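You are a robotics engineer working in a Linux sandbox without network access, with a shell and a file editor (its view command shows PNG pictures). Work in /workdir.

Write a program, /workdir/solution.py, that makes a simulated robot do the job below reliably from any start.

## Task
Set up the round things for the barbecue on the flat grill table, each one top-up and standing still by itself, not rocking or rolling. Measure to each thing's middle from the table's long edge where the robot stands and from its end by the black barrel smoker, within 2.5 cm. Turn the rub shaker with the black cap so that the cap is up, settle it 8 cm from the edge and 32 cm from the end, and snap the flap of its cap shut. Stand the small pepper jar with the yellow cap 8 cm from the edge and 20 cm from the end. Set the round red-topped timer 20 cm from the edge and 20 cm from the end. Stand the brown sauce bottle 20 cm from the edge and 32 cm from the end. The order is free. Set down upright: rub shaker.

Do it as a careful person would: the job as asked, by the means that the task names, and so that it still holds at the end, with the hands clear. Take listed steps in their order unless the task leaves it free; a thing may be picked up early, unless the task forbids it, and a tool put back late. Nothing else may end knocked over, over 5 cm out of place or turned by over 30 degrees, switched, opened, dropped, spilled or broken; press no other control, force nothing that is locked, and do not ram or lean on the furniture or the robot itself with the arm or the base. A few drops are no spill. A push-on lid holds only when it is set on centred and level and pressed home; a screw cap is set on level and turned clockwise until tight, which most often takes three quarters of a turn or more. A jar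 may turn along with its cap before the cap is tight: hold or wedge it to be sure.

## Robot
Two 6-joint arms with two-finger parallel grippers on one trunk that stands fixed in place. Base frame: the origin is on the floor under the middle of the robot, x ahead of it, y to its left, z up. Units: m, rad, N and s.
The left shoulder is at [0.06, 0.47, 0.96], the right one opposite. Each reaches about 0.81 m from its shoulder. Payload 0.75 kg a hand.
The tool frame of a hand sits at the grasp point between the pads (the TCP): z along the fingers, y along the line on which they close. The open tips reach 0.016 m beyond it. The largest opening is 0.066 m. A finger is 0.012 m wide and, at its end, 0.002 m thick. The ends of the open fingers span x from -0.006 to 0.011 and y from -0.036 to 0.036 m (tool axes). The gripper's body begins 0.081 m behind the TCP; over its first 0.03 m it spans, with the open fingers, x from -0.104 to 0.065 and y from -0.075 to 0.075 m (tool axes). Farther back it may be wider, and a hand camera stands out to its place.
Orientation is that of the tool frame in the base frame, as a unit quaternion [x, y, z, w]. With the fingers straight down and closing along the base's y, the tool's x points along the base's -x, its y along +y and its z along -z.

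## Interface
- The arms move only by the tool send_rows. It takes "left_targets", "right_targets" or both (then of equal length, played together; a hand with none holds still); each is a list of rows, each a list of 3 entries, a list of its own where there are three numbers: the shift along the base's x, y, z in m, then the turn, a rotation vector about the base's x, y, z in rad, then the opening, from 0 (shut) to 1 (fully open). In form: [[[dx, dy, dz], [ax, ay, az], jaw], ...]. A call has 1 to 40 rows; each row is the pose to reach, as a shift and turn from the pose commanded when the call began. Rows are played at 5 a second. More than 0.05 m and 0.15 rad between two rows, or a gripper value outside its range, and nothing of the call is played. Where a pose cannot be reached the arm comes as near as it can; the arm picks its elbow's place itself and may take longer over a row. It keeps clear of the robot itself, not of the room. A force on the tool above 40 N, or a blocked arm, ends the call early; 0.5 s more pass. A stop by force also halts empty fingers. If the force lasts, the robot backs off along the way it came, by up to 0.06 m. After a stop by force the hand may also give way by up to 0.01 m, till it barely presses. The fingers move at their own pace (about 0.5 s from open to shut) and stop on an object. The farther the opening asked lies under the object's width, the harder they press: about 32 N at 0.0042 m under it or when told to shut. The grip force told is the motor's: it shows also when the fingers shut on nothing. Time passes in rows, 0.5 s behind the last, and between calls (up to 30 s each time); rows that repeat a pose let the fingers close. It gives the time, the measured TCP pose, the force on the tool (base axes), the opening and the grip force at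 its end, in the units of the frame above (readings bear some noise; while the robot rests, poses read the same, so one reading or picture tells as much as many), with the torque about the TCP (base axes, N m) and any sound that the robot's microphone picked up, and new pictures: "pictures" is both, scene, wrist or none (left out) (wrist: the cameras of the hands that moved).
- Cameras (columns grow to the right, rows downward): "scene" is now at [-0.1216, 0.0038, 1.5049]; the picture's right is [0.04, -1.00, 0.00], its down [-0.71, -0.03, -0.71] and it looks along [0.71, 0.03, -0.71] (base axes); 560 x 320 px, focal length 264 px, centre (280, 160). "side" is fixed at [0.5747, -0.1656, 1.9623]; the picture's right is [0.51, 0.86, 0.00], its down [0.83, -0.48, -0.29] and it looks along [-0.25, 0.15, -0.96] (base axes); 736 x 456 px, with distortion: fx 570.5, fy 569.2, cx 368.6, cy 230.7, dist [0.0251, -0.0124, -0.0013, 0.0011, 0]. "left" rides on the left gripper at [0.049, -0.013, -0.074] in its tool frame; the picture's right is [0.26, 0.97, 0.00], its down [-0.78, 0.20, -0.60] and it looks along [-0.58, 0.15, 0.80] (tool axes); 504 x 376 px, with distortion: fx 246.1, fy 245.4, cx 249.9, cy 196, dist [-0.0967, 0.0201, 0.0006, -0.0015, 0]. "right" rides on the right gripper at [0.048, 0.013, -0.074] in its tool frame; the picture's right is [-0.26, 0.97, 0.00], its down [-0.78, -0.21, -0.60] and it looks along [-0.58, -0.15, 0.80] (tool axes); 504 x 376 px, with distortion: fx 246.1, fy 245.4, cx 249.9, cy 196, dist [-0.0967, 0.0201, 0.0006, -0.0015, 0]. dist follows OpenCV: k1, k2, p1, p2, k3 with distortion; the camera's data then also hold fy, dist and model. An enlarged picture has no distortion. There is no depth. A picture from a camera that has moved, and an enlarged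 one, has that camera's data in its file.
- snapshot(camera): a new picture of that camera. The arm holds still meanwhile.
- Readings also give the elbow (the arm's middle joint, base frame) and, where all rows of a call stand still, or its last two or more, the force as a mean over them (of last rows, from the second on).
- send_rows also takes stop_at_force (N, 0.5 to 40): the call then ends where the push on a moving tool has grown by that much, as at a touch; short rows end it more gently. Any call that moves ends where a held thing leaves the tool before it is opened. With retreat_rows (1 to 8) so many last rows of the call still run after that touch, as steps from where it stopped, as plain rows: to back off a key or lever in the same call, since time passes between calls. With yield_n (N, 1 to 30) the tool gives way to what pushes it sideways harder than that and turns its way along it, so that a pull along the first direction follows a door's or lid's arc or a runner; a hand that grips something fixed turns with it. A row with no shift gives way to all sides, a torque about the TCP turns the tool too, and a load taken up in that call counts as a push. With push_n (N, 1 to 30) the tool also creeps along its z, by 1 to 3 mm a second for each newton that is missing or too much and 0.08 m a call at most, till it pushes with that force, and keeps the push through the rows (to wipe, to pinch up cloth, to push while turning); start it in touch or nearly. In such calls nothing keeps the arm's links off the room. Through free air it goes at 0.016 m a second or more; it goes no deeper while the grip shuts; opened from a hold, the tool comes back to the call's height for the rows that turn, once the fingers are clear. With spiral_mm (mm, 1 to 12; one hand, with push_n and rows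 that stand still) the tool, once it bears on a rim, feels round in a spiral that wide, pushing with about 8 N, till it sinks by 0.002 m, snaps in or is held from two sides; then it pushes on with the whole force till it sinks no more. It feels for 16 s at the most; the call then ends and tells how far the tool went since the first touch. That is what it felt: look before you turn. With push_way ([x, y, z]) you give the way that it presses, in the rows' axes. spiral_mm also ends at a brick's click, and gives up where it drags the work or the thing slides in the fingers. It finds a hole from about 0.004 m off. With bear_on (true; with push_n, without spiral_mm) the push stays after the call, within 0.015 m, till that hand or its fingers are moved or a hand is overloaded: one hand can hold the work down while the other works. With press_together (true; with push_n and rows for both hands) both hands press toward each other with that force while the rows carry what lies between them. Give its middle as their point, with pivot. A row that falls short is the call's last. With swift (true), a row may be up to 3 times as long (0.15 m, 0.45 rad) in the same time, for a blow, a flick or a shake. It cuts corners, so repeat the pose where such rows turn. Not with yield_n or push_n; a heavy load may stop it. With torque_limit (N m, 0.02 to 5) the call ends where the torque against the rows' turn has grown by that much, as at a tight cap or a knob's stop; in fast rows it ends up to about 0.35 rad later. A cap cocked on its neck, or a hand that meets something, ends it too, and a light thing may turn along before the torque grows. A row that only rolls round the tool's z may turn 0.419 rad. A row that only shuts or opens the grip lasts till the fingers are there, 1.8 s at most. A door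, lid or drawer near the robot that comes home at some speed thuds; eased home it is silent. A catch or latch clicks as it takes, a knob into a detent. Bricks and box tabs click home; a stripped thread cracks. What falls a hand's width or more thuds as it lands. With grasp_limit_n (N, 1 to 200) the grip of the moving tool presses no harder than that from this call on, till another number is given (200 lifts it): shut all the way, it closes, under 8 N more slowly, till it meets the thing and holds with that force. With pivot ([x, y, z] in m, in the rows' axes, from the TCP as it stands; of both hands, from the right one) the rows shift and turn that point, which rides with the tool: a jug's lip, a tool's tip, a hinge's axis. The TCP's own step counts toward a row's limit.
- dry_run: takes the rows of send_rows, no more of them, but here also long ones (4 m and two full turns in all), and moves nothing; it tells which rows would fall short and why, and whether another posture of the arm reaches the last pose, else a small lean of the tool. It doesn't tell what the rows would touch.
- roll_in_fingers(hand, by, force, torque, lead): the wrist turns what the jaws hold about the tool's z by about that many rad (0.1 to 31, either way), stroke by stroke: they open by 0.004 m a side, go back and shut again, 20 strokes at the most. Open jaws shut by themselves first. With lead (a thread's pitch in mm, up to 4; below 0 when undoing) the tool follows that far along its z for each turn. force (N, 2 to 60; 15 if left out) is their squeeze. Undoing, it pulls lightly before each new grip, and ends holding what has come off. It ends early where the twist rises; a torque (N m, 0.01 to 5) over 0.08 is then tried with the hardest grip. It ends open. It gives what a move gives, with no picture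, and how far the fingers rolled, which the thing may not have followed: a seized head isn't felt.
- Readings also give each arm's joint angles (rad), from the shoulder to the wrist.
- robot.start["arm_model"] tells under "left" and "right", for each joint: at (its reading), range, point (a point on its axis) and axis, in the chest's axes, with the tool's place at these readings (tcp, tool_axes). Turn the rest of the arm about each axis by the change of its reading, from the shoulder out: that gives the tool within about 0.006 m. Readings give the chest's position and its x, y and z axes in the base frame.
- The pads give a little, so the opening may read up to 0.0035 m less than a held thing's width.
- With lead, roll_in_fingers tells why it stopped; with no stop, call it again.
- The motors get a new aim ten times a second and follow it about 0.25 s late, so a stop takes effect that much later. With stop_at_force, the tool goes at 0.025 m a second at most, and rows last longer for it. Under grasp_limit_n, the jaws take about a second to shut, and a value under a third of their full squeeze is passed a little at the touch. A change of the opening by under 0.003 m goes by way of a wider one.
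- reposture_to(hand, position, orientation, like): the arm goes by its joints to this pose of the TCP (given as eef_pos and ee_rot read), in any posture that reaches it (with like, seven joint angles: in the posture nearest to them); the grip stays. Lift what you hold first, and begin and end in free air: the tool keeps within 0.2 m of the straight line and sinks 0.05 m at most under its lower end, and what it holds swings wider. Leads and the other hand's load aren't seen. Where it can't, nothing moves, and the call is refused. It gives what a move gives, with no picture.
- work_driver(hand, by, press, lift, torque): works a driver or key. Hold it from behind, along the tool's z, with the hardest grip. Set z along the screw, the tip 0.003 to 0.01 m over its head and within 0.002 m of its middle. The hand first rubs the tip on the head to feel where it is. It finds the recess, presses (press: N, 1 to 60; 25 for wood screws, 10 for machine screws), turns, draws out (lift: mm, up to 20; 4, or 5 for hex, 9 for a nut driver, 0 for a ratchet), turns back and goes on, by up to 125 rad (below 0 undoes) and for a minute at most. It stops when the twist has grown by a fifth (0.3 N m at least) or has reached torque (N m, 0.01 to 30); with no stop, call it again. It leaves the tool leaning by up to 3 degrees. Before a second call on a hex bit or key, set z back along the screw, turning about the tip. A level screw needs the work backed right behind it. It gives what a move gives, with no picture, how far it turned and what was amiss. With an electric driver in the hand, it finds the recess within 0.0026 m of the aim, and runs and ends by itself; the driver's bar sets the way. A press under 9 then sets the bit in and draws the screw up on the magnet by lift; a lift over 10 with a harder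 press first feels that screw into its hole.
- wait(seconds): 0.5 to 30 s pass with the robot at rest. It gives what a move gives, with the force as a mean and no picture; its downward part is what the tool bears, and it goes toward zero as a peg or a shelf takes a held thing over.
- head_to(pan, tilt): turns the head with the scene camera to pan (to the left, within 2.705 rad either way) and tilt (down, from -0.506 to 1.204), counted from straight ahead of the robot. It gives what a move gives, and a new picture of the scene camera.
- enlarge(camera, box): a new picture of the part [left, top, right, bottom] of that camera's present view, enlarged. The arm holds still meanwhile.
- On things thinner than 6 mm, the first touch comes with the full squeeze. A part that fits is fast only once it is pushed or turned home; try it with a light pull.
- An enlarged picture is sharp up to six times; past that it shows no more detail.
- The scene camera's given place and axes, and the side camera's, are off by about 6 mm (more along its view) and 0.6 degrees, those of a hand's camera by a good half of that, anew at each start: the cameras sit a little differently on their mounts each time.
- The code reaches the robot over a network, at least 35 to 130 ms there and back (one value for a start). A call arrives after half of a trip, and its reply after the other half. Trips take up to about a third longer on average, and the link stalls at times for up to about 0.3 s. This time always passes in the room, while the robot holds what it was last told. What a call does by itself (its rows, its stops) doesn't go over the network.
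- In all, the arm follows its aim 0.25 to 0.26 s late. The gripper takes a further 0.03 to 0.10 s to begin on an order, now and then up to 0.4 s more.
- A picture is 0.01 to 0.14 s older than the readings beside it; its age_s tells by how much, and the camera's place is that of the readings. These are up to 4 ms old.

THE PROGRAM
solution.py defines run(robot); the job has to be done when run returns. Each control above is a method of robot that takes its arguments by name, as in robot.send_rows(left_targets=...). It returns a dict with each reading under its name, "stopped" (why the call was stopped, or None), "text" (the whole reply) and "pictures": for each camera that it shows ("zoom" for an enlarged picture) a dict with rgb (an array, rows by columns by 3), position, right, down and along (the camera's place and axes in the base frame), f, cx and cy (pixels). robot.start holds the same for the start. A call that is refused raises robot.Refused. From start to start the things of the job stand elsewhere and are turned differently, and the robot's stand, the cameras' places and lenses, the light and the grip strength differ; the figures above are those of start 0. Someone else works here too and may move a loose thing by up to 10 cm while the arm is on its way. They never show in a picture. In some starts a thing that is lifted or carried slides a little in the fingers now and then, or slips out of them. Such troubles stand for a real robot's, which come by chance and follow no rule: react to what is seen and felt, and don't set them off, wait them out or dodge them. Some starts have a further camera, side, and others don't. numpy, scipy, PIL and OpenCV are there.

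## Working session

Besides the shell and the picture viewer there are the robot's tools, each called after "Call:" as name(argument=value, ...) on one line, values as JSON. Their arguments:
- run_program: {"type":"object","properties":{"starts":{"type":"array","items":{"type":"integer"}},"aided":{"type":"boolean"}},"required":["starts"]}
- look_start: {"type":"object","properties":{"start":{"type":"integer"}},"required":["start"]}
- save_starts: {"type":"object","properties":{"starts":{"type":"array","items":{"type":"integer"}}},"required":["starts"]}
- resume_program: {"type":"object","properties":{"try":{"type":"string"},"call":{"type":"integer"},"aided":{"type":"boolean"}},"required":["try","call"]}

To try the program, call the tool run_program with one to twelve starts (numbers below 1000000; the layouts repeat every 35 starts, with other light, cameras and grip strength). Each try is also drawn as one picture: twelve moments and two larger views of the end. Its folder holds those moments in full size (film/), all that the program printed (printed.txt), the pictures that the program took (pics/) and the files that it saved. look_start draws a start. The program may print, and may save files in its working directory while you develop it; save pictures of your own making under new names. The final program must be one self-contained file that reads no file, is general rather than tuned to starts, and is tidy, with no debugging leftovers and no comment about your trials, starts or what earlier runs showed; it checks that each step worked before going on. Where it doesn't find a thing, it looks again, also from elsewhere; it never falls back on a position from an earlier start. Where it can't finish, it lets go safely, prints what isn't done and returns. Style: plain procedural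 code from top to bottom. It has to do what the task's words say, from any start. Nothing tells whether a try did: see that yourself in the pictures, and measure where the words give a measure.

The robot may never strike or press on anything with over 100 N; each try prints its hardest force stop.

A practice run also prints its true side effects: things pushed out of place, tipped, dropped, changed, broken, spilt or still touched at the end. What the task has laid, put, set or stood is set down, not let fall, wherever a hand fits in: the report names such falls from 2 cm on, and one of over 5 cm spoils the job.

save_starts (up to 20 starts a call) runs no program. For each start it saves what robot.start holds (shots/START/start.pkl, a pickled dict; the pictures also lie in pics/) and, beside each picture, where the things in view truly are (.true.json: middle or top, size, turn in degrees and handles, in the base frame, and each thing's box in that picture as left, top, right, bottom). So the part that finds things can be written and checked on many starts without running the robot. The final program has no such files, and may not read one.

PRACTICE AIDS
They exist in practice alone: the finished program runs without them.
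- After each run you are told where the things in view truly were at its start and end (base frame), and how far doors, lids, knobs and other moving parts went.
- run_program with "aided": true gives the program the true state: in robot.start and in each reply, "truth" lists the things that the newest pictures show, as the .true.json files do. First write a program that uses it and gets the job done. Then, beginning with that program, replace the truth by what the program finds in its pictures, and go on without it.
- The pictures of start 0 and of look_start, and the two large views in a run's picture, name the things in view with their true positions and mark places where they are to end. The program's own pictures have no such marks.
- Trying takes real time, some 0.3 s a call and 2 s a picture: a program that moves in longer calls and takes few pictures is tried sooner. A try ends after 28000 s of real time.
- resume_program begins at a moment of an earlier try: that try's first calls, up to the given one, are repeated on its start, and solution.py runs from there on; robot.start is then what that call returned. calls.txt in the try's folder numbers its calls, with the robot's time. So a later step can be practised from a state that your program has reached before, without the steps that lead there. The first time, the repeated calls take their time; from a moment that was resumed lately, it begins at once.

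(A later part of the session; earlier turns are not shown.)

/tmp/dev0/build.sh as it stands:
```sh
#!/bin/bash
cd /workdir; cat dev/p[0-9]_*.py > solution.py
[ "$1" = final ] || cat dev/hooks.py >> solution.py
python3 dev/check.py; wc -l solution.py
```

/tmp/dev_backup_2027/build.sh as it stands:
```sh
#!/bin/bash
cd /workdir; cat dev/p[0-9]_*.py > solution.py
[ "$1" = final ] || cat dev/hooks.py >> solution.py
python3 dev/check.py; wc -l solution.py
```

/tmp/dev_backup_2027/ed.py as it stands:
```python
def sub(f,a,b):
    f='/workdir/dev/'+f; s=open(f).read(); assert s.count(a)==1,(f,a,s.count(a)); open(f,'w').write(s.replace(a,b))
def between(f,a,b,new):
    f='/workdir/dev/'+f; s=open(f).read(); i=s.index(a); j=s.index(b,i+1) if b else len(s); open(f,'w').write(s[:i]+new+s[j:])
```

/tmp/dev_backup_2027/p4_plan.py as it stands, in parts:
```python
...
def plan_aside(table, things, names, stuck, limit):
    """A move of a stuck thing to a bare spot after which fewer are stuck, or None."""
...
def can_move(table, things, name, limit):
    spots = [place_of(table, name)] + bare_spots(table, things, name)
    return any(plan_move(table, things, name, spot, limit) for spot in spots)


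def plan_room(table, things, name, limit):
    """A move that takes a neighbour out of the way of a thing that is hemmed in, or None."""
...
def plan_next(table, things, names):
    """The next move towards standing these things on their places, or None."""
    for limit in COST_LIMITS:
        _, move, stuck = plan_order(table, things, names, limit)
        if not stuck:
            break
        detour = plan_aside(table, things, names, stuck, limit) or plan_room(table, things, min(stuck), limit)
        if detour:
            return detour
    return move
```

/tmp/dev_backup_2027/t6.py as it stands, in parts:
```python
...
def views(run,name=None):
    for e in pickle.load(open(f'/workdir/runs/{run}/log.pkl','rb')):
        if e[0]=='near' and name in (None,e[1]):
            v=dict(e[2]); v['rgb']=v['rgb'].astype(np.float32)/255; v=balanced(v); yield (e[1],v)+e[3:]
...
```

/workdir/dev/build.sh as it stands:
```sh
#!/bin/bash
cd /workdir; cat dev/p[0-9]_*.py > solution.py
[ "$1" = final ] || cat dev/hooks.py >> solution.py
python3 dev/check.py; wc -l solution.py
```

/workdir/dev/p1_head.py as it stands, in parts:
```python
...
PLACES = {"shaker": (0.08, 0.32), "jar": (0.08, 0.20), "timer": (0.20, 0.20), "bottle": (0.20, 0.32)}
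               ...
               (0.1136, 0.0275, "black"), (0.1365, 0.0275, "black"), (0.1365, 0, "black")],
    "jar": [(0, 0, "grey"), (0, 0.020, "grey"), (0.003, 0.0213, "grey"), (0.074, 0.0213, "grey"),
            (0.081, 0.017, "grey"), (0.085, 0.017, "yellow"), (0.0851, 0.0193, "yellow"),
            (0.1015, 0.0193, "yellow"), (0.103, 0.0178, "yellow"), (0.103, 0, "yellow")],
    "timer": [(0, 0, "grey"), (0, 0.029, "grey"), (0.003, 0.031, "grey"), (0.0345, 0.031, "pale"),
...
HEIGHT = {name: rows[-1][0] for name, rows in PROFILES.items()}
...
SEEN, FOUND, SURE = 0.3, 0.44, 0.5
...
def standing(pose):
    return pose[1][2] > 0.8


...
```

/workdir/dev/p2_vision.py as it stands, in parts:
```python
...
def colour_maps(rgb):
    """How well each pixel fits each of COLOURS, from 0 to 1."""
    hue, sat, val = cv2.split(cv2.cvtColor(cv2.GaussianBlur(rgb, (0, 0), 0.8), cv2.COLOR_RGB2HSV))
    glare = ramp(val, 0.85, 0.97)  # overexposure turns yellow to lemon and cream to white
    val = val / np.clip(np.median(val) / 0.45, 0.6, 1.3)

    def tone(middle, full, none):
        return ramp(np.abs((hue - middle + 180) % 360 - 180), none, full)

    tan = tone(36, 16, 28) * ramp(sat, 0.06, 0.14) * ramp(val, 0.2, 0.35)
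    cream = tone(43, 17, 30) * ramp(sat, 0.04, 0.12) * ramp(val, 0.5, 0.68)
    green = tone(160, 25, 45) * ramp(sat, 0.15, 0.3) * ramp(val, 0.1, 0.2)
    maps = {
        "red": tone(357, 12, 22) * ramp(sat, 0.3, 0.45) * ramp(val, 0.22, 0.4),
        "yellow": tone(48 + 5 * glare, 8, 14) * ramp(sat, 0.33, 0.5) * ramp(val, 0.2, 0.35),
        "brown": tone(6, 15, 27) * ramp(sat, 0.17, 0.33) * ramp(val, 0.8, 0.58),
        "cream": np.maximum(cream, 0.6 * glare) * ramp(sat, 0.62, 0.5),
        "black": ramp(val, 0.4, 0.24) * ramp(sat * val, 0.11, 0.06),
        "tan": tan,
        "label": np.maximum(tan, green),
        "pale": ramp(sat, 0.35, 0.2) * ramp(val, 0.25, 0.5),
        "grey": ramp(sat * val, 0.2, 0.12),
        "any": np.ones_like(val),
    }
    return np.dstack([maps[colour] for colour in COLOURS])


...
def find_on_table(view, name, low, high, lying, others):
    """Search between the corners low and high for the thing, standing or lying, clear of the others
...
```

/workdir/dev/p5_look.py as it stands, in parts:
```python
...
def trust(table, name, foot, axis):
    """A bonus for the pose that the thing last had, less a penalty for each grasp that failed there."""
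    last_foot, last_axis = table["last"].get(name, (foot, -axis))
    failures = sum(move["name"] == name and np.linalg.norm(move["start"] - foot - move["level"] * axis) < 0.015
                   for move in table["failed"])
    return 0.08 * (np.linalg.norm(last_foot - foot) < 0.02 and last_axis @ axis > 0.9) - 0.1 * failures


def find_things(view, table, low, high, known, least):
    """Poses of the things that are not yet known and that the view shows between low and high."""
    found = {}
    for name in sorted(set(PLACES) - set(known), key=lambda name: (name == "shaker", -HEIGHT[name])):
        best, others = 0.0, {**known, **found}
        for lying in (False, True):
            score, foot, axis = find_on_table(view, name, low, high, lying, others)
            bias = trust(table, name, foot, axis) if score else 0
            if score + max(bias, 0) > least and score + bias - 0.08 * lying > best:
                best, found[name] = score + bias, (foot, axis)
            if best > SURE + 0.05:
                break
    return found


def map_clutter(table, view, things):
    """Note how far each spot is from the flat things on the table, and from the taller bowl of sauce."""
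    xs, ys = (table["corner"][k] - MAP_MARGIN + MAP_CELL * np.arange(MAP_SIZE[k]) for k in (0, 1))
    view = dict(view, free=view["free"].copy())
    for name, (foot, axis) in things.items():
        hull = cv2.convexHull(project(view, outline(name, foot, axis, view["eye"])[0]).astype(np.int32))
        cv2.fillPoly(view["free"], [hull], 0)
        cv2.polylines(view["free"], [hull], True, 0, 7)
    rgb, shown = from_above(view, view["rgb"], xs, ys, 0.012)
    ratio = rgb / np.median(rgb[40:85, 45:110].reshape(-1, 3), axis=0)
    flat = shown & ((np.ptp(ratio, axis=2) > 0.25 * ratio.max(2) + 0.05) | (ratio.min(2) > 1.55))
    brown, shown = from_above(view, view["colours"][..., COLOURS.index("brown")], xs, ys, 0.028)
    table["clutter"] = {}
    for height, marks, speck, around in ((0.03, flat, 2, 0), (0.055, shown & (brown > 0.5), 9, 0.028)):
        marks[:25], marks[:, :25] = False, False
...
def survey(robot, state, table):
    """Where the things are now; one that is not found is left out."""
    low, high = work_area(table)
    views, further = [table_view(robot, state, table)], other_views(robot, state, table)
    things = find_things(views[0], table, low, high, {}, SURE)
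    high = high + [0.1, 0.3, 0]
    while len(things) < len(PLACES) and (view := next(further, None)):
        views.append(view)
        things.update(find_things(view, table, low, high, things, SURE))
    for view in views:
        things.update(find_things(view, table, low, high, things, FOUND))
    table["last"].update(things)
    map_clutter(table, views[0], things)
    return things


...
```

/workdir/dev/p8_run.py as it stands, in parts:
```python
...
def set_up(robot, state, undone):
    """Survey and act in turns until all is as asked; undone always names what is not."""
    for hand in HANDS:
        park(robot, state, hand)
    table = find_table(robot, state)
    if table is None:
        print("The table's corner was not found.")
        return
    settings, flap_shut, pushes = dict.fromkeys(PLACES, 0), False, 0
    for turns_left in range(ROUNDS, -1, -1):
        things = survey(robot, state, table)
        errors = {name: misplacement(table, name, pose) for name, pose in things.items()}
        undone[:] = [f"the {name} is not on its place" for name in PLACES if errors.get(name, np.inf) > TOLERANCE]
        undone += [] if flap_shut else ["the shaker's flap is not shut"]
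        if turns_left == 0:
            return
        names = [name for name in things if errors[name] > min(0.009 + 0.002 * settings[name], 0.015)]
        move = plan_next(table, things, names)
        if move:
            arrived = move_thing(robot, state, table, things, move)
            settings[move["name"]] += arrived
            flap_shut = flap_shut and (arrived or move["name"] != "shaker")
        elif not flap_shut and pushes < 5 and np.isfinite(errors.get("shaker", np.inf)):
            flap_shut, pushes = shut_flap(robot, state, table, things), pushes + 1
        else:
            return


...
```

View /workdir/dev/m.png

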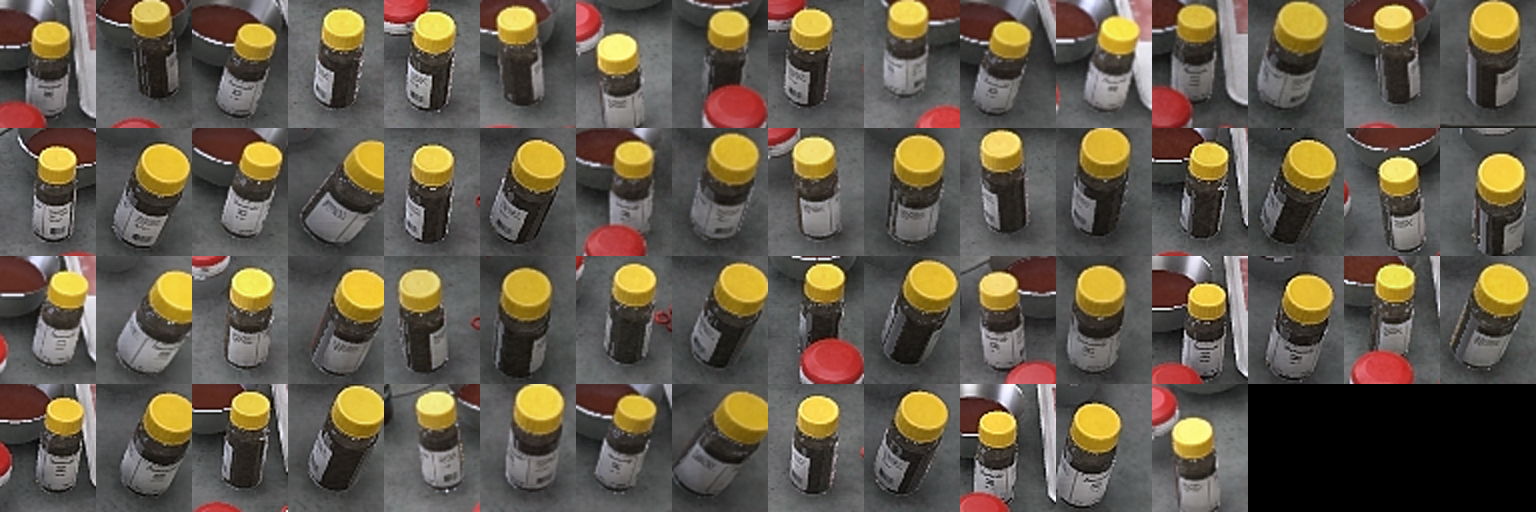

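```bash
cd /workdir/dev; python3 - <<'E'
from ed import *
sub('p1_head.py','''(0.003, 0.0213, "grey"), (0.074, 0.0213, "grey"),
            (0.081, 0.017, "grey"), (0.085, 0.017, "yellow"), (0.0851, 0.0193, "yellow"),
            (0.1015''','''(0.003, 0.0213, "grey"), (0.056, 0.0213, "any"),
            (0.0595, 0.0213, "black"), (0.074, 0.0213, "black"), (0.081, 0.017, "grey"),
            (0.085, 0.017, "yellow"), (0.0851, 0.0193, "yellow"), (0.1015''')
sub('p2_vision.py','''"label": np.maximum(tan, green),''','''"label": cv2.morphologyEx(np.maximum(tan, green), cv2.MORPH_CLOSE, np.ones((7, 7), np.uint8)),''')
E
grep -n '"jar": \[(0, 0' -A4 p1_head.py; cd ..; export OMP_NUM_THREADS=1 OPENBLAS_NUM_THREADS=1; time timeout 560 python3 dev/t32.py
```

```text
26:    "jar": [(0, 0, "grey"), (0, 0.020, "grey"), (0.003, 0.0213, "grey"), (0.056, 0.0213, "any"),
27-            (0.0595, 0.0213, "black"), (0.074, 0.0213, "black"), (0.081, 0.017, "grey"),
28-            (0.085, 0.017, "yellow"), (0.0851, 0.0193, "yellow"), (0.1015, 0.0193, "yellow"), (0.103, 0.0178, "yellow"), (0.103, 0, "yellow")],
29-    "timer": [(0, 0, "grey"), (0, 0.029, "grey"), (0.003, 0.031, "grey"), (0.0345, 0.031, "pale"),
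30-              (0.0495, 0.0305, "red"), (0.056, 0.0285, "red"), (0.061, 0.023, "red"),
shaker standing 25 score [0.42 0.49 0.57] margin [0.02 0.11 0.18] | low ['14z 0.42', '22z 0.48', '47z 0.48', '35z 0.50'] | close ['14z 0.02', '47z 0.09', '22z 0.10', '35z 0.11']
shaker lying 38 score [0.59 0.63 0.69] margin [0.3  0.35 0.43] | low ['90a 0.59', '20a 0.60', '37a 0.63', '86a 0.63'] | close ['23a 0.30', '21a 0.32', '20a 0.34', '86a 0.35']
jar standing 61 score [0.49 0.53 0.56] margin [-0.01  0.    0.07] | low ['59a 0.49', '47a 0.50', '18a 0.51', '24a 0.51'] | close ['24a -0.01', '11a -0.01', '54a -0.00', '19a -0.00']
jar lying 2 score [0.5  0.51 0.52] margin [0.12 0.12 0.13] | low ['54m 0.50', '54z 0.53'] | close ['54m 0.12', '54z 0.15']
timer standing 63 score [0.59 0.64 0.66] margin [0.08 0.1  0.16] | low ['75a 0.59', '40a 0.61', '51z 0.62', '1a 0.63'] | close ['75a 0.08', '18a 0.09', '40a 0.09', '54a 0.09']
bottle standing 62 score [0.47 0.51 0.56] margin [0.08 0.14 0.2 ] | low ['23z 0.47', '21z 0.49', '45z 0.49', '24z 0.49'] | close ['54z 0.08', '51z 0.11', '20z 0.11', '16z 0.12']
bottle lying 1 score [0.6 0.6 0.6] margin [0.32 0.32 0.32] | low ['54m 0.60'] | close ['54m 0.32']
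real	3m0.370s
user	5m51.287s
sys	0m2.594s
```

```bash
cd /workdir/dev; python3 - <<'E'
from ed import *
sub('p1_head.py','''(0.003, 0.0213, "grey"), (0.056, 0.0213, "any"),
            (0.0595, 0.0213, "black"), (0.074, 0.0213, "black"), (0.081, 0.017, "grey"),
            (0.085, 0.017, "yellow"), (0.0851, 0.0193, "yellow"), (0.1015''','''(0.003, 0.0213, "grey"), (0.074, 0.0213, "grey"),
            (0.081, 0.017, "grey"), (0.085, 0.017, "yellow"), (0.0851, 0.0193, "yellow"),
            (0.1015''')
sub('p5_look.py','''    """Poses of the things that are not yet known and that the view shows between low and high."""
    found = {}
    for name in sorted(set(PLACES) - set(known), key=lambda name: (name == "shaker", -HEIGHT[name])):
        best, others = 0.0, {**known, **found}
        for lying in (False, True):
            score, foot, axis = find_on_table(view, name, low, high, lying, others)
            bias = trust(table, name, foot, axis) if score else 0
            if score + max(bias, 0) > least and score + bias - 0.08 * lying > best:
                best, found[name] = score + bias, (foot, axis)
            if best > SURE + 0.05:
                break
    return found
''','''    """Poses of the things that are not yet known and that the view shows between low and high.

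    A standing thing looks much like one that lies pointing away, so lying has to fit clearly better.
    """
    found = {}
    for name in sorted(set(PLACES) - set(known), key=lambda name: (name == "shaker", -HEIGHT[name])):
        fits = []
        for lying in (False, True):
            score, foot, axis = find_on_table(view, name, low, high, lying, {**known, **found})
            bias = trust(table, name, foot, axis) if score else 0
            fits.append((score + bias - 0.14 * lying, score + max(bias, 0), (foot, axis)))
            if score + bias > SURE + 0.05:
                break
        _, score, pose = max(fits, key=lambda fit: fit[0])
        if score > least:
            found[name] = pose
    return found


def remeasure(view, things):
    """The things as this view has them where it shows them at all, for every camera errs in its own way."""
    measured = {}
    for name, pose in things.items():
        middle = pose[0] + HEIGHT[name] / 2 * pose[1]
        score, foot, axis = find_on_table(view, name, middle - 0.03, middle + 0.03, not standing(pose), {})
        measured[name] = (foot, axis) if score > SEEN + 0.07 and axis @ pose[1] > 0.9 else pose
    return measured
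''')
sub('p5_look.py','''        things.update(find_things(view, table, low, high, things, SURE))
    for view in views:
        things.update(find_things(view, table, low, high, things, FOUND))
''','''        things.update(remeasure(views[0], find_things(view, table, low, high, things, SURE)))
    for view in views:
        things.update(remeasure(views[0], find_things(view, table, low, high, things, FOUND)))
''')
sub('p8_run.py','''        move = plan_next(table, things, names)
''','''        things = {**table["last"], **things}  # keep clear of where an unseen thing last was
        move = plan_next(table, things, names)
''')
sub('p4_plan.py','''        detour = plan_aside(table, things, names, stuck, limit) or plan_room(table, things, min(stuck), limit)
''','''        hemmed_in = (name for name in sorted(stuck) if not can_move(table, things, name, limit))
        detour = (plan_aside(table, things, names, stuck, limit)
                  or next(filter(None, (plan_room(table, things, name, limit) for name in hemmed_in)), None))
''')
E
cat hooks.py | head -100; cat p7_flap.py
```

```text
# ---- development hooks
import time as _time, pickle as _pickle
np.set_printoptions(precision=4, suppress=True, linewidth=200)
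import builtins as _b
_F=open('log.txt','w')
def print(*a):
    _b.print(*a,file=_F,flush=True)
    if str(a[0]).startswith(('Not done','All four','The ')): _b.print(*a)
_LOG=[]; _T={'calls':0,'views':[], 'truth':{}}
def _mm(v): return (np.asarray(v)*1e3).round(1)
def _deg(v): return np.degrees(np.asarray(v)).round(1)
def _wrap(name,fn):
    orig=globals()[name]
    def w(*a,**k):
        r=orig(*a,**k); fn(r,*a,**k); return r
    globals()[name]=w
def _draw(view,fits,txt):
    im=(np.clip(view['rgb'],0,1)*255*(.6+.4*view['free'][...,None])).astype(np.uint8)
    for n,f,a in fits:
        if f is None: continue
        for p in project(view,outline(n,f,a,view['eye'])[0]):
            x,y=np.rint(p).astype(int)
            if 0<=x<im.shape[1] and 0<=y<im.shape[0]: im[y,x]=(0,255,255)
    cv2.putText(im,txt,(3,14),0,.5,(255,255,0))
    cv2.imwrite('dbg_%03d_%02d.jpg'%(_T['calls'],len(_T['views'])),im[...,::-1]); _T['views'].append(0)
def _fn(r,view,name,foot,axis,reach,*a,**k):
    print(_T['calls'],'   near',name,'%.2f'%r[0],'vs expected',_mm(r[1]+r[2]*GRIP[name]-foot-axis*GRIP[name]),'axis',r[2].round(3))
    _draw(view,[(name,r[1],r[2])],'%s %.2f'%(name,r[0]))
    _LOG.append(('near',name,{k:((np.clip(v,0,1)*255).astype(np.uint8) if k=='rgb' else v) for k,v in view.items() if k!='colours'},foot,axis,reach,r))
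_wrap('find_near',_fn)
def _pk(view): return {k:((np.clip(v,0,1)*255).astype(np.uint8) if k=='rgb' else v) for k,v in view.items() if k!='colours'}
def _fh(r,before,view,name,foot,axis):
    print(_T['calls'],'   held',name,'turn %.1f'%np.degrees(np.cross(axis,r[1])[1]),'slide %.1f'%_mm(r[0]@r[1]-foot@axis),'aside %.1f'%_mm(np.cross(r[0],r[1])[1]-np.cross(foot,axis)[1]))
    _LOG.append(('held',name,_pk(before),_pk(view),foot,axis,_T['calls'],_T.pop('induced',None),r))
_wrap('track_held',_fh)
_INDUCE=[]
def _ind(grip,robot,state,table,things,move):
    if grip and _INDUCE:
        a,d=_INDUCE.pop(0); h=move['hand']; tcp,R=read_pose(state,h)
        set_jaw(robot,state,h,1.0); move_to(robot,state,h,tcp+d*things[move['name']][1],R@turn(np.array([0,a,0])),.005,within=.002); set_jaw(robot,state,h,0.0,4)
        t2,R2=read_pose(state,h); f=R2.T@(tcp+R@grip['foot']-t2); x=R2.T@R@grip['axis']; _T['induced']=(f,x)
        print('INDUCED turn %.1f'%np.degrees(np.cross(grip['axis'],x)[1]),'slide %.1f'%_mm(f@x-grip['foot']@grip['axis']),'aside %.1f'%_mm(np.cross(f,x)[1]-np.cross(grip['foot'],grip['axis'])[1]))
_wrap('take',_ind)
_wrap('has_slid',lambda r,*a:r and print('SLID'))
def _ft(r,view,name,low,high,lying,*a,**k):
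    _T.setdefault('sc',[]).append('%s%s %.2f'%(name,'~'*lying,r[0]))
_wrap('find_on_table',_ft)
def _fs(r,view,*a,**k):
    if 'sc' not in _T: return
    print(_T['calls'],'  find',*_T.pop('sc',[])); _draw(view,[(n,*p) for n,p in r.items()],'find')
    _LOG.append(('find',{k:((np.clip(v,0,1)*255).astype(np.uint8) if k=='rgb' else v) for k,v in view.items() if k!='colours'},(set(PLACES)-set(a[3]),a[1],a[2]),r,dict(_T['truth'])))
_wrap('find_things',_fs)
def _sv(r,robot,state,table):
    print(_T['calls'],'SURVEY',{n:(_mm((p[0]-place_of(table,n))[:2]).tolist(),standing(p)) for n,p in r.items()})
    cv2.imwrite('clutter_%03d.png'%_T['calls'],np.clip(np.dstack([table['clutter'][h] for h in (.03,.03,.055)])*5000,0,255).astype(np.uint8)[::-1,::-1])
_wrap('survey',_sv)
_wrap('find_table',lambda r,*a,**k:print('TABLE',r))
_wrap('shifted_things',lambda r,*a,**k:r and print('SHIFTED',r))
_wrap('look_at',lambda r,*a,**k:r and print('   merged',r[0],_deg(Rotation.from_matrix(r[1]).as_rotvec())))
def _pl(m,*a,**k):
    az=lambda R:np.degrees(np.arctan2(R[1,2],R[0,2]))
    if m: print('PLAN %s/%s c%.1f sl%.2f az%.0f>%.0f%s'%(m['name'],m['hand'][0],m['cost'],np.arcsin(-m['put'][2,2]),az(m['pick']),az(m['put']),'F' if m['put'][2,0]>0 else ''),m['spot'])
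_mt=move_thing
def move_thing(robot,state,table,things,move):
    _pl(move); return _mt(robot,state,table,things,move)
def _fo(r,robot,state,hand,path,*a,**k):
    p,R,_=arm_pose(hand,path[-1]); p1,R1=read_pose(state,hand); y=state['reply']
    print(_T['calls'],'    mv',hand[0],p1,'err',_mm(p1-p),'lat %.1f'%_mm((p1-p)@R[:,1]),'%.1fdeg'%np.degrees(np.linalg.norm(turn_between(R,R1))),'F',y[hand+'_wrist_force'],'w',y[hand+'_width'],y['stopped'] or '',[l for l in y['text'].split('\n') if 'reach' in l] or '')
_wrap('play_path',_fo)
_wrap('set_jaw',lambda r,robot,state,hand,jaw,*a:print(_T['calls'],'    jaw',jaw,state['reply'][hand+'_width'],read_pose(state,hand)[0],state['reply'][hand+'_finger_force'],state['reply']['stopped'] or '',[l for l in state['reply']['text'].split('\n') if 'sound' in l or 'heard' in l] or ''))
_wrap('take',lambda r,*a:print('TAKE',r and (_mm(r['foot']),_mm(r['offset']),_deg(Rotation.from_matrix(r['skew']).as_rotvec()))))
_wrap('carry',lambda r,*a:print('CARRY',r))
_wrap('lower_until_borne',lambda r,robot,state,hand,*a:print('   borne',r))
def _fe(r,view,foot,axis):
    h,g=r; d=unit(foot+HEIGHT['shaker']*axis-view['eye'])
    print('   CAP az %.0f el %.0f holes %.2f dir %.0f hinge %d %.2f'%(_deg(np.arctan2(d[1],d[0])),-_deg(np.arcsin(d[2])),np.linalg.norm(h),_deg(np.arctan2(h[1],h[0])),g.argmax()*5%180,g.max()))
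_wrap('cap_marks',_fe)
_wrap('shut_flap',lambda r,*a:print('FLAP',r))
_wrap('push_flap',lambda r,*a:print('PUSH',r))
class _Proxy:
    def __init__(s,r): s._r=r; s.start=r.start; s.Refused=r.Refused
    def __getattr__(s,n):
        f=getattr(s._r,n)
        def g(*a,**k):
            _T['calls']+=1; y=f(*a,**k)
            if n=='send_rows' and any(w in y['text'] for w in ('click','thud','sound','heard','microphone')): print('      SOUND',[l for l in y['text'].split('\n') if any(w in l for w in ('click','thud','sound','heard','microphone'))])
            for t in y.get('truth') or []:
                key=(tuple(t.get('centre',())),t.get('tilt'),t.get('now'))
                if _T['truth'].get(t['name'],key)!=key and not (t['name'] in ('lid','black sifter cap') or 'now' in t and t['now']==_T['truth'][t['name']][2]): print('      TRUTH',t['name'],key)
                _T['truth'][t['name']]=key
            return y
        return g
_run=run
def run(robot):
    try: _run(_Proxy(robot))
    finally:
        _pickle.dump(_LOG,open('log.pkl','wb')); print('cpu %.0f'%_time.process_time())
# ---------------------------------------------------------------- the shaker's flap
# The flap is a half disc, hinged across the middle of the cap's top. Open, it uncovers three tan holes.

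FLAP_WAYS = heading(np.arange(0, 2 * np.pi, np.pi / 36))  # directions in which it may point when shut
HOLE_AREA = 60e-6
CLEAR = 0.42  # least score of a fit that places the cap well enough to read its top
HAND_CAMERA = np.array([0.049, 0.0, -0.074])  # in the tool frame, as is the next
CAP_IN_SIGHT = np.array([-0.03, 0.0, 0.055])
CAP_LOOKS = (1.8, 1.0)  # multiples of CAP_IN_SIGHT from which the cap is seen before a push
FINGERTIP = np.array([[x, y, 0.016] for x in (-0.003, 0.009) for y in (-0.002, 0.002)])  # of the shut fingers


def cap_marks(view, foot, axis):
    """What the cap's top shows: the direction of its uncovered holes, as long as they are many,
    and for each of FLAP_WAYS how clearly a hinge line runs across it."""

    def colours_at(offsets):
        return sample(view["rgb"], project(view, foot + HEIGHT["shaker"] * axis + offsets - dot(offsets, axis) * UP))

    cell = 0.0005
    grid = np.moveaxis(np.mgrid[-0.03:0.03:cell, -0.03:0.03:cell, 0:1], 0, -1)[:, :, 0]
    rgb = cv2.GaussianBlur(colours_at(grid), (0, 0), 1.5) / np.clip(np.median(view["rgb"]) / 0.45, 0.6, 1.3)
    disc = cv2.getStructuringElement(cv2.MORPH_ELLIPSE, (27, 27))
    warm = cv2.morphologyEx(rgb[..., 0] - rgb[..., 2], cv2.MORPH_TOPHAT, disc) > 0.055
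    holes = warm & (rgb[..., 0] > 0.22) & (np.abs(np.linalg.norm(grid, axis=2) - 0.0175) < 0.0055)
    hinge = []
    for way in FLAP_WAYS:
        band = np.arange(-0.004, 0.0041, cell)[:, None, None] * way
        level = np.log(colours_at(band + np.linspace(-0.02, 0.02, 41)[:, None] * np.cross(UP, way)).mean(2) + 0.04)
        hinge.append(np.abs(np.clip(level[3:] - level[:-3], -0.25, 0.25).mean(1)).max())
    return unit(grid[holes]).sum(0) * cell ** 2 / HOLE_AREA, np.array(hinge)


def cap_poses(table, things, way):
    """Poses from which a hand camera looks down on the cap at a slant, those that face way first."""
    top, poses = things["shaker"][0] + HEIGHT["shaker"] * UP, []
    for hand, lean in itertools.product(HANDS, (0.3, 0.45, 0.6)):
        outward = unit((top - SHOULDER[hand]) * [1, 1, 0])
        frames = grasp_frames(UP, outward, np.pi / 2 - lean, 1) @ turn(np.linspace(-2.5, 2.5, 21)[:, None] * UP)
        tcps, sights = top - frames @ CAP_IN_SIGHT, frames @ unit(CAP_IN_SIGHT - HAND_CAMERA)
        costs = path_cost(table, things, hand, np.array([way_down(hand, *pose) for pose in zip(tcps, frames)]))
        costs += 20 * (np.arcsin(-sights[:, 2]) - 0.85) ** 2 + unit(sights * [1, 1, 0]) @ way
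        poses += zip(costs, itertools.repeat(hand), tcps, frames, unit(sights * [1, 1, 0]))
    return [pose[1:] for pose in sorted(poses, key=lambda pose: pose[0]) if pose[0] < 2.5]


def look_at_cap(robot, state, table, things, way, count):
    """Look at the cap from up to count sides, until holes show; gives the summed cap_marks, or None."""
    tried, marks, last = [], [], None
    for hand, tcp, frame, sight in cap_poses(table, things, way):
        if len(marks) == count or marks and np.linalg.norm(marks[-1][0]) > 1:
            break
        if any(sight @ other > 0.5 for other in tried):
            continue
        if last not in (None, hand):
            park(robot, state, last)
        tried, last = tried + [sight], hand
        if reach_for(robot, state, hand, tcp, frame):
            view = hand_view(robot, state, hand)
            score, foot, axis = find_near(view, "shaker", *things["shaker"], 0.024)
            if score > CLEAR:
                marks.append(cap_marks(view, foot, axis))
    for hand in HANDS:
        park(robot, state, hand)
    return [sum(column) for column in zip(*marks)] or None


def plan_push(table, things, way):
    """The hand and the frame, nearly upright and unlike those tried before, with which to push the flap shut."""
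    top, pushes = things["shaker"][0] + HEIGHT["shaker"] * UP, []
    around = heading(np.arange(0, 2 * np.pi, np.pi / 12))
    for hand, lean in itertools.product(HANDS, (0, 0.15, 0.3, 0.45)):
        frames = grasp_frames(UP, around, np.pi / 2 - lean, 1)
        tcps = [top - back * frames @ CAP_IN_SIGHT for back in CAP_LOOKS]
        tcps += [np.tile(top + above * UP, (len(frames), 1)) for above in (0.056, 0.036, 0.016)]
        costs = path_cost(table, things, hand, joints_for(hand, np.stack(tcps, axis=1), frames[:, None]), "shaker")
        costs += sum(frames[:, :, 1] @ tried[:, 1] > 0.8 for tried in table["pushes"])
        pushes += zip(costs + lean * (1 - 0.5 * around @ way), itertools.repeat(hand), frames)
    cost, hand, frame = min(pushes, key=lambda push: push[0])
    return (hand, frame) if np.isfinite(cost) else None


def at_height(point, frame, height):
    """The seen point brought to a known height. Half of its error is put down to the camera's line of sight."""
    sight = frame @ (CAP_IN_SIGHT - HAND_CAMERA)
    return point + (height - point[2]) * (sight / sight[2] + UP) / 2


def push_flap(robot, state, things, hand, frame, way, reaches):
    """Push the flap shut with the fingertips; tells whether it clicked, or None if it was not pressed.

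    The tips first feel the height of the cap behind the hinge. Then they go down a spiral that closes
    in on the hinge, so they bear down and don't tip the shaker, once for each of reaches until it clicks.
    """
    top, skew, looks = things["shaker"][0] + HEIGHT["shaker"] * UP, np.eye(3), []
    if not reach_for(robot, state, hand, top - CAP_LOOKS[0] * frame @ CAP_IN_SIGHT, frame):
        return None
    for back in CAP_LOOKS:
        move_to(robot, state, hand, top - back * frame @ CAP_IN_SIGHT, skew @ frame, within=0.006)
        merged = look_at(robot, state, hand, "shaker", things["shaker"], HEIGHT["shaker"], looks)
        if merged is None:
            return None
        top, skew = at_height(merged[0], frame, TABLE_Z + HEIGHT["shaker"]), merged[1]
    set_jaw(robot, state, hand, 0.0)
    corners, frame = FINGERTIP @ frame.T, skew @ frame
    tip = np.append(corners.mean(0)[:2], corners[:, 2].min())
    state["heard"] = ""
    pressed = (move_to(robot, state, hand, top - tip - 0.013 * way + 0.04 * UP, frame, 0.008, within=0.003)
               and move_to(robot, state, hand, top - tip - 0.013 * way + 0.014 * UP, frame, 0.006)
               and lower_until_borne(robot, state, hand, 0.036))
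    top = at_height(top, frame, (read_pose(state, hand)[0] + tip)[2])
    angles = np.linspace(2.0, 0.3, 12)[:, None]
    spiral = np.minimum(0.0155 + 0.008 * angles, 0.027) * (np.cos(angles) * way + np.sin(angles) * UP)
    for reach in reaches:
        if not pressed or "click" in state["heard"]:
            break
        tcps = top - tip + (reach - np.ptp(corners @ way) / 2) * way + spiral
        pressed = (move_to(robot, state, hand, tcps[0], frame, 0.005, within=0.002)
                   and play_path(robot, state, hand, joints_for(hand, tcps, frame), 0.003)
                   and lower_until_borne(robot, state, hand, 0.02))
    move_to(robot, state, hand, read_pose(state, hand)[0] + 0.06 * UP, frame, 0.01)
    set_jaw(robot, state, hand, 1.0)
    return "click" in state["heard"] or (False if pressed else None)


def shut_flap(robot, state, table, things):
    """Push the flap home and look at it again; tells whether it is shut.

    Where no hole shows, the flap may still be ajar, so both halves of the cap's top are pressed.
    """
    marks = look_at_cap(robot, state, table, things, np.zeros(3), 4)
    if marks is None:
        return False
    holes, hinge = marks
    way = FLAP_WAYS[np.argmax(hinge + 0.15 * np.linalg.norm(holes) * FLAP_WAYS @ holes)]
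    gaping, pressed, clicked = np.linalg.norm(holes) > 0.5, 0, False
    for way in [way] if gaping else [way, -way]:
        push = plan_push(table, things, way)
        if push:
            table["pushes"].append(push[1])
            clicked = push_flap(robot, state, things, *push, way, (0.002, 0.009) if gaping else (0.0,))
            pressed += clicked is not None
            park(robot, state, push[0])
        if clicked:
            break
    if not clicked and pressed < 2:
        return False
    marks = look_at_cap(robot, state, table, things, way, 1)
    return marks is None or np.linalg.norm(marks[0]) < 0.5
```

```bash
cd /workdir; dev/build.sh; python3 -c "import ast;ast.parse(open('solution.py').read())"; cat dev/sum.sh
```

```text
1508 solution.py
#!/bin/bash
# brief log: plans, outcomes, stops, sounds
for r in "$@"; do echo "== $r"; grep -E 'PLAN|SLID|TAKE None|CARRY False|SHIFTED|stopped|blocked|left the|reach|thud|FLAP False|PUSH (None|False)|borne False|Not done|Error|cpu' /workdir/runs/$r/log.txt | sed -E -e 's/ err .*deg//' -e 's/\(the readings.*//' -e 's/stopped in (row [0-9]+).*passed its limit at/STOP \1/' -e 's/np.float64//' -e 's/array//g' -e 's/ +/ /g' | cut -c1-${W:-130}; done
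```

Call:
run_program(starts=[54,83,40,122,49,106], aided=true)

```text
start 54: the program ran to its end; ended at 1109 s after 490 calls; force stops 5, the hardest at 40 N; side effects: none; picture: runs/027_start54/film.png
truly, at the start (base frame, m): barbecue rub shaker middle [0.416, 0.294, 0.834], turned -89.0 degrees; grill table front top [0.38, 0.585, 0.8], turned -90.0 degrees; shaker flap middle [0.334, 0.293, 0.84], turned to 62.0 degrees (shut 0.0, open 130.0); spice jar middle [0.528, 0.067, 0.85], turned -3.0 degrees; kitchen timer middle [0.623, 0.121, 0.817], turned -21.0 degrees; barbecue sauce bottle middle [0.608, 0.216, 0.893], turned -148.0 degrees; sauce flip lid middle [0.608, 0.216, 0.991], turned to -0.0 degrees (shut 0.0, open 150.0); black sifter cap middle [0.357, 0.296, 0.834], turned -89.0 degrees; lid middle [0.528, 0.067, 0.894], turned -3.0 degrees; dinner plate middle [0.41, 0.26, 0.812], turned -90.0 degrees
truly, at the end (base frame, m): barbecue rub shaker middle [0.325, 0.054, 0.865], turned 89.0 degrees; grill table front top [0.38, 0.585, 0.8], turned -90.0 degrees; shaker flap middle [0.329, 0.065, 0.936], turned to -0.0 degrees (shut 0.0, open 130.0); spice jar middle [0.332, -0.075, 0.85], turned -6.0 degrees; kitchen timer middle [0.452, -0.076, 0.817], turned -12.0 degrees; barbecue sauce bottle middle [0.454, 0.044, 0.893], turned -163.0 degrees; dinner plate middle [0.41, 0.26, 0.812], turned -90.0 degrees
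truly, parts that move: shaker flap turns from 0 (shut) to 130 (open) degrees: 62 at the start, -0 to 62 on the way, -0 at the end; sauce flip lid turns from 0 (shut) to 150 (open) degrees: -0 at the start, -0 to -0 on the way, -0 at the end; dial turns from 0 (shut) to 355 (open) degrees: 0 at the start, 0 to 0.1 on the way, 0.1 at the end
All four things stand on their places, flap shut.

start 83: the program ran to its end; ended at 596 s after 291 calls; force stops 0; side effects: none; picture: runs/027_start83/film.png
truly, at the start (base frame, m): barbecue rub shaker middle [0.366, 0.144, 0.834], turned -89.0 degrees; grill table front top [0.33, 0.435, 0.8], turned -90.0 degrees; shaker flap middle [0.284, 0.143, 0.84], turned to 62.0 degrees (shut 0.0, open 130.0); spice jar middle [0.586, -0.054, 0.85], turned -139.0 degrees; kitchen timer middle [0.472, -0.091, 0.817], turned 78.0 degrees; barbecue sauce bottle middle [0.654, 0.08, 0.893], turned -138.0 degrees
truly, at the end (base frame, m): barbecue rub shaker middle [0.28, -0.109, 0.865], turned 36.0 degrees; grill table front top [0.33, 0.435, 0.8], turned -90.0 degrees; shaker flap middle [0.286, -0.107, 0.947], turned to 61.9 degrees (shut 0.0, open 130.0); spice jar middle [0.281, -0.229, 0.85], turned 133.0 degrees; kitchen timer middle [0.397, -0.228, 0.817], turned 46.0 degrees; barbecue sauce bottle middle [0.654, 0.08, 0.893], turned -138.0 degrees; lid middle [0.281, -0.229, 0.894], turned 133.0 degrees; dial middle [0.397, -0.228, 0.848], turned to 0.0 degrees (shut 0.0, open 355.0); black sifter cap middle [0.28, -0.109, 0.925], turned 36.0 degrees; tongs middle [0.518, -0.286, 0.815], turned -90.0 degrees
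truly, parts that move: shaker flap turns from 0 (shut) to 130 (open) degrees: 62 at the start, 61.9 to 62 on the way, 61.9 at the end; dial turns from 0 (shut) to 355 (open) degrees: 0 at the start, 0 to 0 on the way, 0 at the end; sauce flip lid turns from 0 (shut) to 150 (open) degrees: -0 at the start, -0 to -0 on the way, -0 at the end
Not done: the bottle is not on its place; the shaker's flap is not shut.

start 40: the program ran to its end; ended at 352 s after 186 calls; force stops 0; side effects: none; picture: runs/027_start40/film.png
truly, at the start (base frame, m): barbecue rub shaker middle [0.366, 0.144, 0.834], turned -89.0 degrees; grill table front top [0.33, 0.435, 0.8], turned -90.0 degrees; shaker flap middle [0.284, 0.143, 0.84], turned to 62.0 degrees (shut 0.0, open 130.0); spice jar middle [0.483, -0.078, 0.85], turned 139.0 degrees; kitchen timer middle [0.57, -0.049, 0.817], turned -13.0 degrees; barbecue sauce bottle middle [0.618, 0.054, 0.893], turned 103.0 degrees
truly, at the end (base frame, m): barbecue rub shaker middle [0.276, -0.111, 0.865], turned 47.0 degrees; grill table front top [0.33, 0.435, 0.8], turned -90.0 degrees; shaker flap middle [0.287, -0.105, 0.936], turned to -0.0 degrees (shut 0.0, open 130.0); spice jar middle [0.276, -0.238, 0.85], turned 138.0 degrees; kitchen timer middle [0.396, -0.227, 0.817], turned 27.0 degrees; barbecue sauce bottle middle [0.392, -0.11, 0.893], turned 72.0 degrees; lid middle [0.276, -0.238, 0.894], turned 138.0 degrees; dial middle [0.396, -0.227, 0.848], turned to 0.0 degrees (shut 0.0, open 355.0); sauce flip lid middle [0.393, -0.11, 0.991], turned to -0.0 degrees (shut 0.0, open 150.0); black sifter cap middle [0.276, -0.111, 0.925], turned 47.0 degrees
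truly, parts that move: shaker flap turns from 0 (shut) to 130 (open) degrees: 62 at the start, 0 to 62 on the way, -0 at the end; dial turns from 0 (shut) to 355 (open) degrees: 0 at the start, 0 to 0 on the way, 0 at the end; sauce flip lid turns from 0 (shut) to 150 (open) degrees: -0 at the start, -0 to -0 on the way, -0 at the end
All four things stand on their places, flap shut.

start 122: the program ran to its end; ended at 393 s after 219 calls; force stops 3, the hardest at 40 N; side effects: none; picture: runs/027_start122/film.png
truly, at the start (base frame, m): barbecue rub shaker middle [0.366, 0.144, 0.834], turned -89.0 degrees; grill table front top [0.33, 0.435, 0.8], turned -90.0 degrees; shaker flap middle [0.284, 0.143, 0.84], turned to 62.0 degrees (shut 0.0, open 130.0); spice jar middle [0.477, -0.086, 0.85], turned 122.0 degrees; kitchen timer middle [0.546, 0.012, 0.817], turned -163.0 degrees; barbecue sauce bottle middle [0.707, 0.07, 0.893], turned -88.0 degrees; lid middle [0.477, -0.086, 0.894], turned 122.0 degrees
truly, at the end (base frame, m): barbecue rub shaker middle [0.278, -0.106, 0.865], turned 78.0 degrees; grill table front top [0.33, 0.435, 0.8], turned -90.0 degrees; shaker flap middle [0.284, -0.095, 0.936], turned to -0.0 degrees (shut 0.0, open 130.0); spice jar middle [0.278, -0.228, 0.85], turned 122.0 degrees; kitchen timer middle [0.397, -0.229, 0.817], turned -142.0 degrees; barbecue sauce bottle middle [0.402, -0.108, 0.893], turned -86.0 degrees; lid middle [0.278, -0.228, 0.894], turned 122.0 degrees; dial middle [0.397, -0.229, 0.848], turned to 0.0 degrees (shut 0.0, open 355.0); sauce flip lid middle [0.402, -0.108, 0.991], turned to -0.0 degrees (shut 0.0, open 150.0); black sifter cap middle [0.278,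 -0.106, 0.925], turned 78.0 degrees
truly, parts that move: shaker flap turns from 0 (shut) to 130 (open) degrees: 62 at the start, -0 to 62 on the way, -0 at the end; dial turns from 0 (shut) to 355 (open) degrees: 0 at the start, 0 to 0 on the way, 0 at the end; sauce flip lid turns from 0 (shut) to 150 (open) degrees: -0 at the start, -0 to -0 on the way, -0 at the end
All four things stand on their places, flap shut.

start 49: the program ran to its end; ended at 406 s after 239 calls; force stops 0; side effects: none; picture: runs/027_start49/film.png
truly, at the start (base frame, m): barbecue rub shaker middle [0.416, 0.344, 0.834], turned -89.0 degrees; grill table front top [0.38, 0.635, 0.8], turned -90.0 degrees; shaker flap middle [0.334, 0.343, 0.84], turned to 62.0 degrees (shut 0.0, open 130.0); spice jar middle [0.64, 0.093, 0.85], turned 76.0 degrees; kitchen timer middle [0.507, 0.104, 0.817], turned -172.0 degrees; barbecue sauce bottle middle [0.634, 0.279, 0.893], turned -150.0 degrees; black sifter cap middle [0.357, 0.346, 0.834], turned -89.0 degrees; sauce flip lid middle [0.634, 0.279, 0.991], turned to -0.0 degrees (shut 0.0, open 150.0); dinner plate middle [0.41, 0.31, 0.812], turned -90.0 degrees
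truly, at the end (base frame, m): barbecue rub shaker middle [0.328, 0.093, 0.865], turned 86.0 degrees; grill table front top [0.38, 0.635, 0.8], turned -90.0 degrees; shaker flap middle [0.333, 0.105, 0.936], turned to -0.0 degrees (shut 0.0, open 130.0); spice jar middle [0.331, -0.028, 0.85], turned 75.0 degrees; kitchen timer middle [0.445, -0.03, 0.817], turned -171.0 degrees; barbecue sauce bottle middle [0.448, 0.088, 0.893], turned -159.0 degrees; dinner plate middle [0.41, 0.31, 0.812], turned -90.0 degrees; sauce flip lid middle [0.448, 0.089, 0.991], turned to -0.0 degrees (shut 0.0, open 150.0); black sifter cap middle [0.328, 0.093, 0.925], turned 86.0 degrees
truly, parts that move: shaker flap turns from 0 (shut) to 130 (open) degrees: 62 at the start, -0 to 62 on the way, -0 at the end; sauce flip lid turns from 0 (shut) to 150 (open) degrees: -0 at the start, -0 to -0 on the way, -0 at the end; dial turns from 0 (shut) to 355 (open) degrees: 0 at the start, 0 to 0 on the way, -0 at the end
All four things stand on their places, flap shut.

start 106: the program ran to its end; ended at 382 s after 212 calls; force stops 0; side effects: none; picture: runs/027_start106/film.png
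truly, at the start (base frame, m): barbecue rub shaker middle [0.416, 0.194, 0.834], turned -89.0 degrees; grill table front top [0.38, 0.485, 0.8], turned -90.0 degrees; shaker flap middle [0.334, 0.193, 0.84], turned to 62.0 degrees (shut 0.0, open 130.0); spice jar middle [0.64, -0.08, 0.85], turned -90.0 degrees; kitchen timer middle [0.559, -0.043, 0.817], turned -37.0 degrees; barbecue sauce bottle middle [0.655, 0.099, 0.893], turned -120.0 degrees; black sifter cap middle [0.357, 0.196, 0.834], turned -89.0 degrees; dinner plate middle [0.41, 0.16, 0.812], turned -90.0 degrees
truly, at the end (base frame, m): barbecue rub shaker middle [0.331, -0.051, 0.865], turned 70.0 degrees; grill table front top [0.38, 0.485, 0.8], turned -90.0 degrees; shaker flap middle [0.339, -0.042, 0.936], turned to -0.0 degrees (shut 0.0, open 130.0); spice jar middle [0.338, -0.173, 0.85], turned -160.0 degrees; kitchen timer middle [0.451, -0.174, 0.817], turned -65.0 degrees; barbecue sauce bottle middle [0.452, -0.057, 0.893], turned -132.0 degrees; lid middle [0.338, -0.173, 0.894], turned -160.0 degrees
truly, parts that move: shaker flap turns from 0 (shut) to 130 (open) degrees: 62 at the start, -0 to 62 on the way, -0 at the end; dial turns from 0 (shut) to 355 (open) degrees: 0 at the start, 0 to 0 on the way, 0 at the end; sauce flip lid turns from 0 (shut) to 150 (open) degrees: -0 at the start, -0 to -0 on the way, -0 at the end
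All four things stand on their places, flap shut.
```

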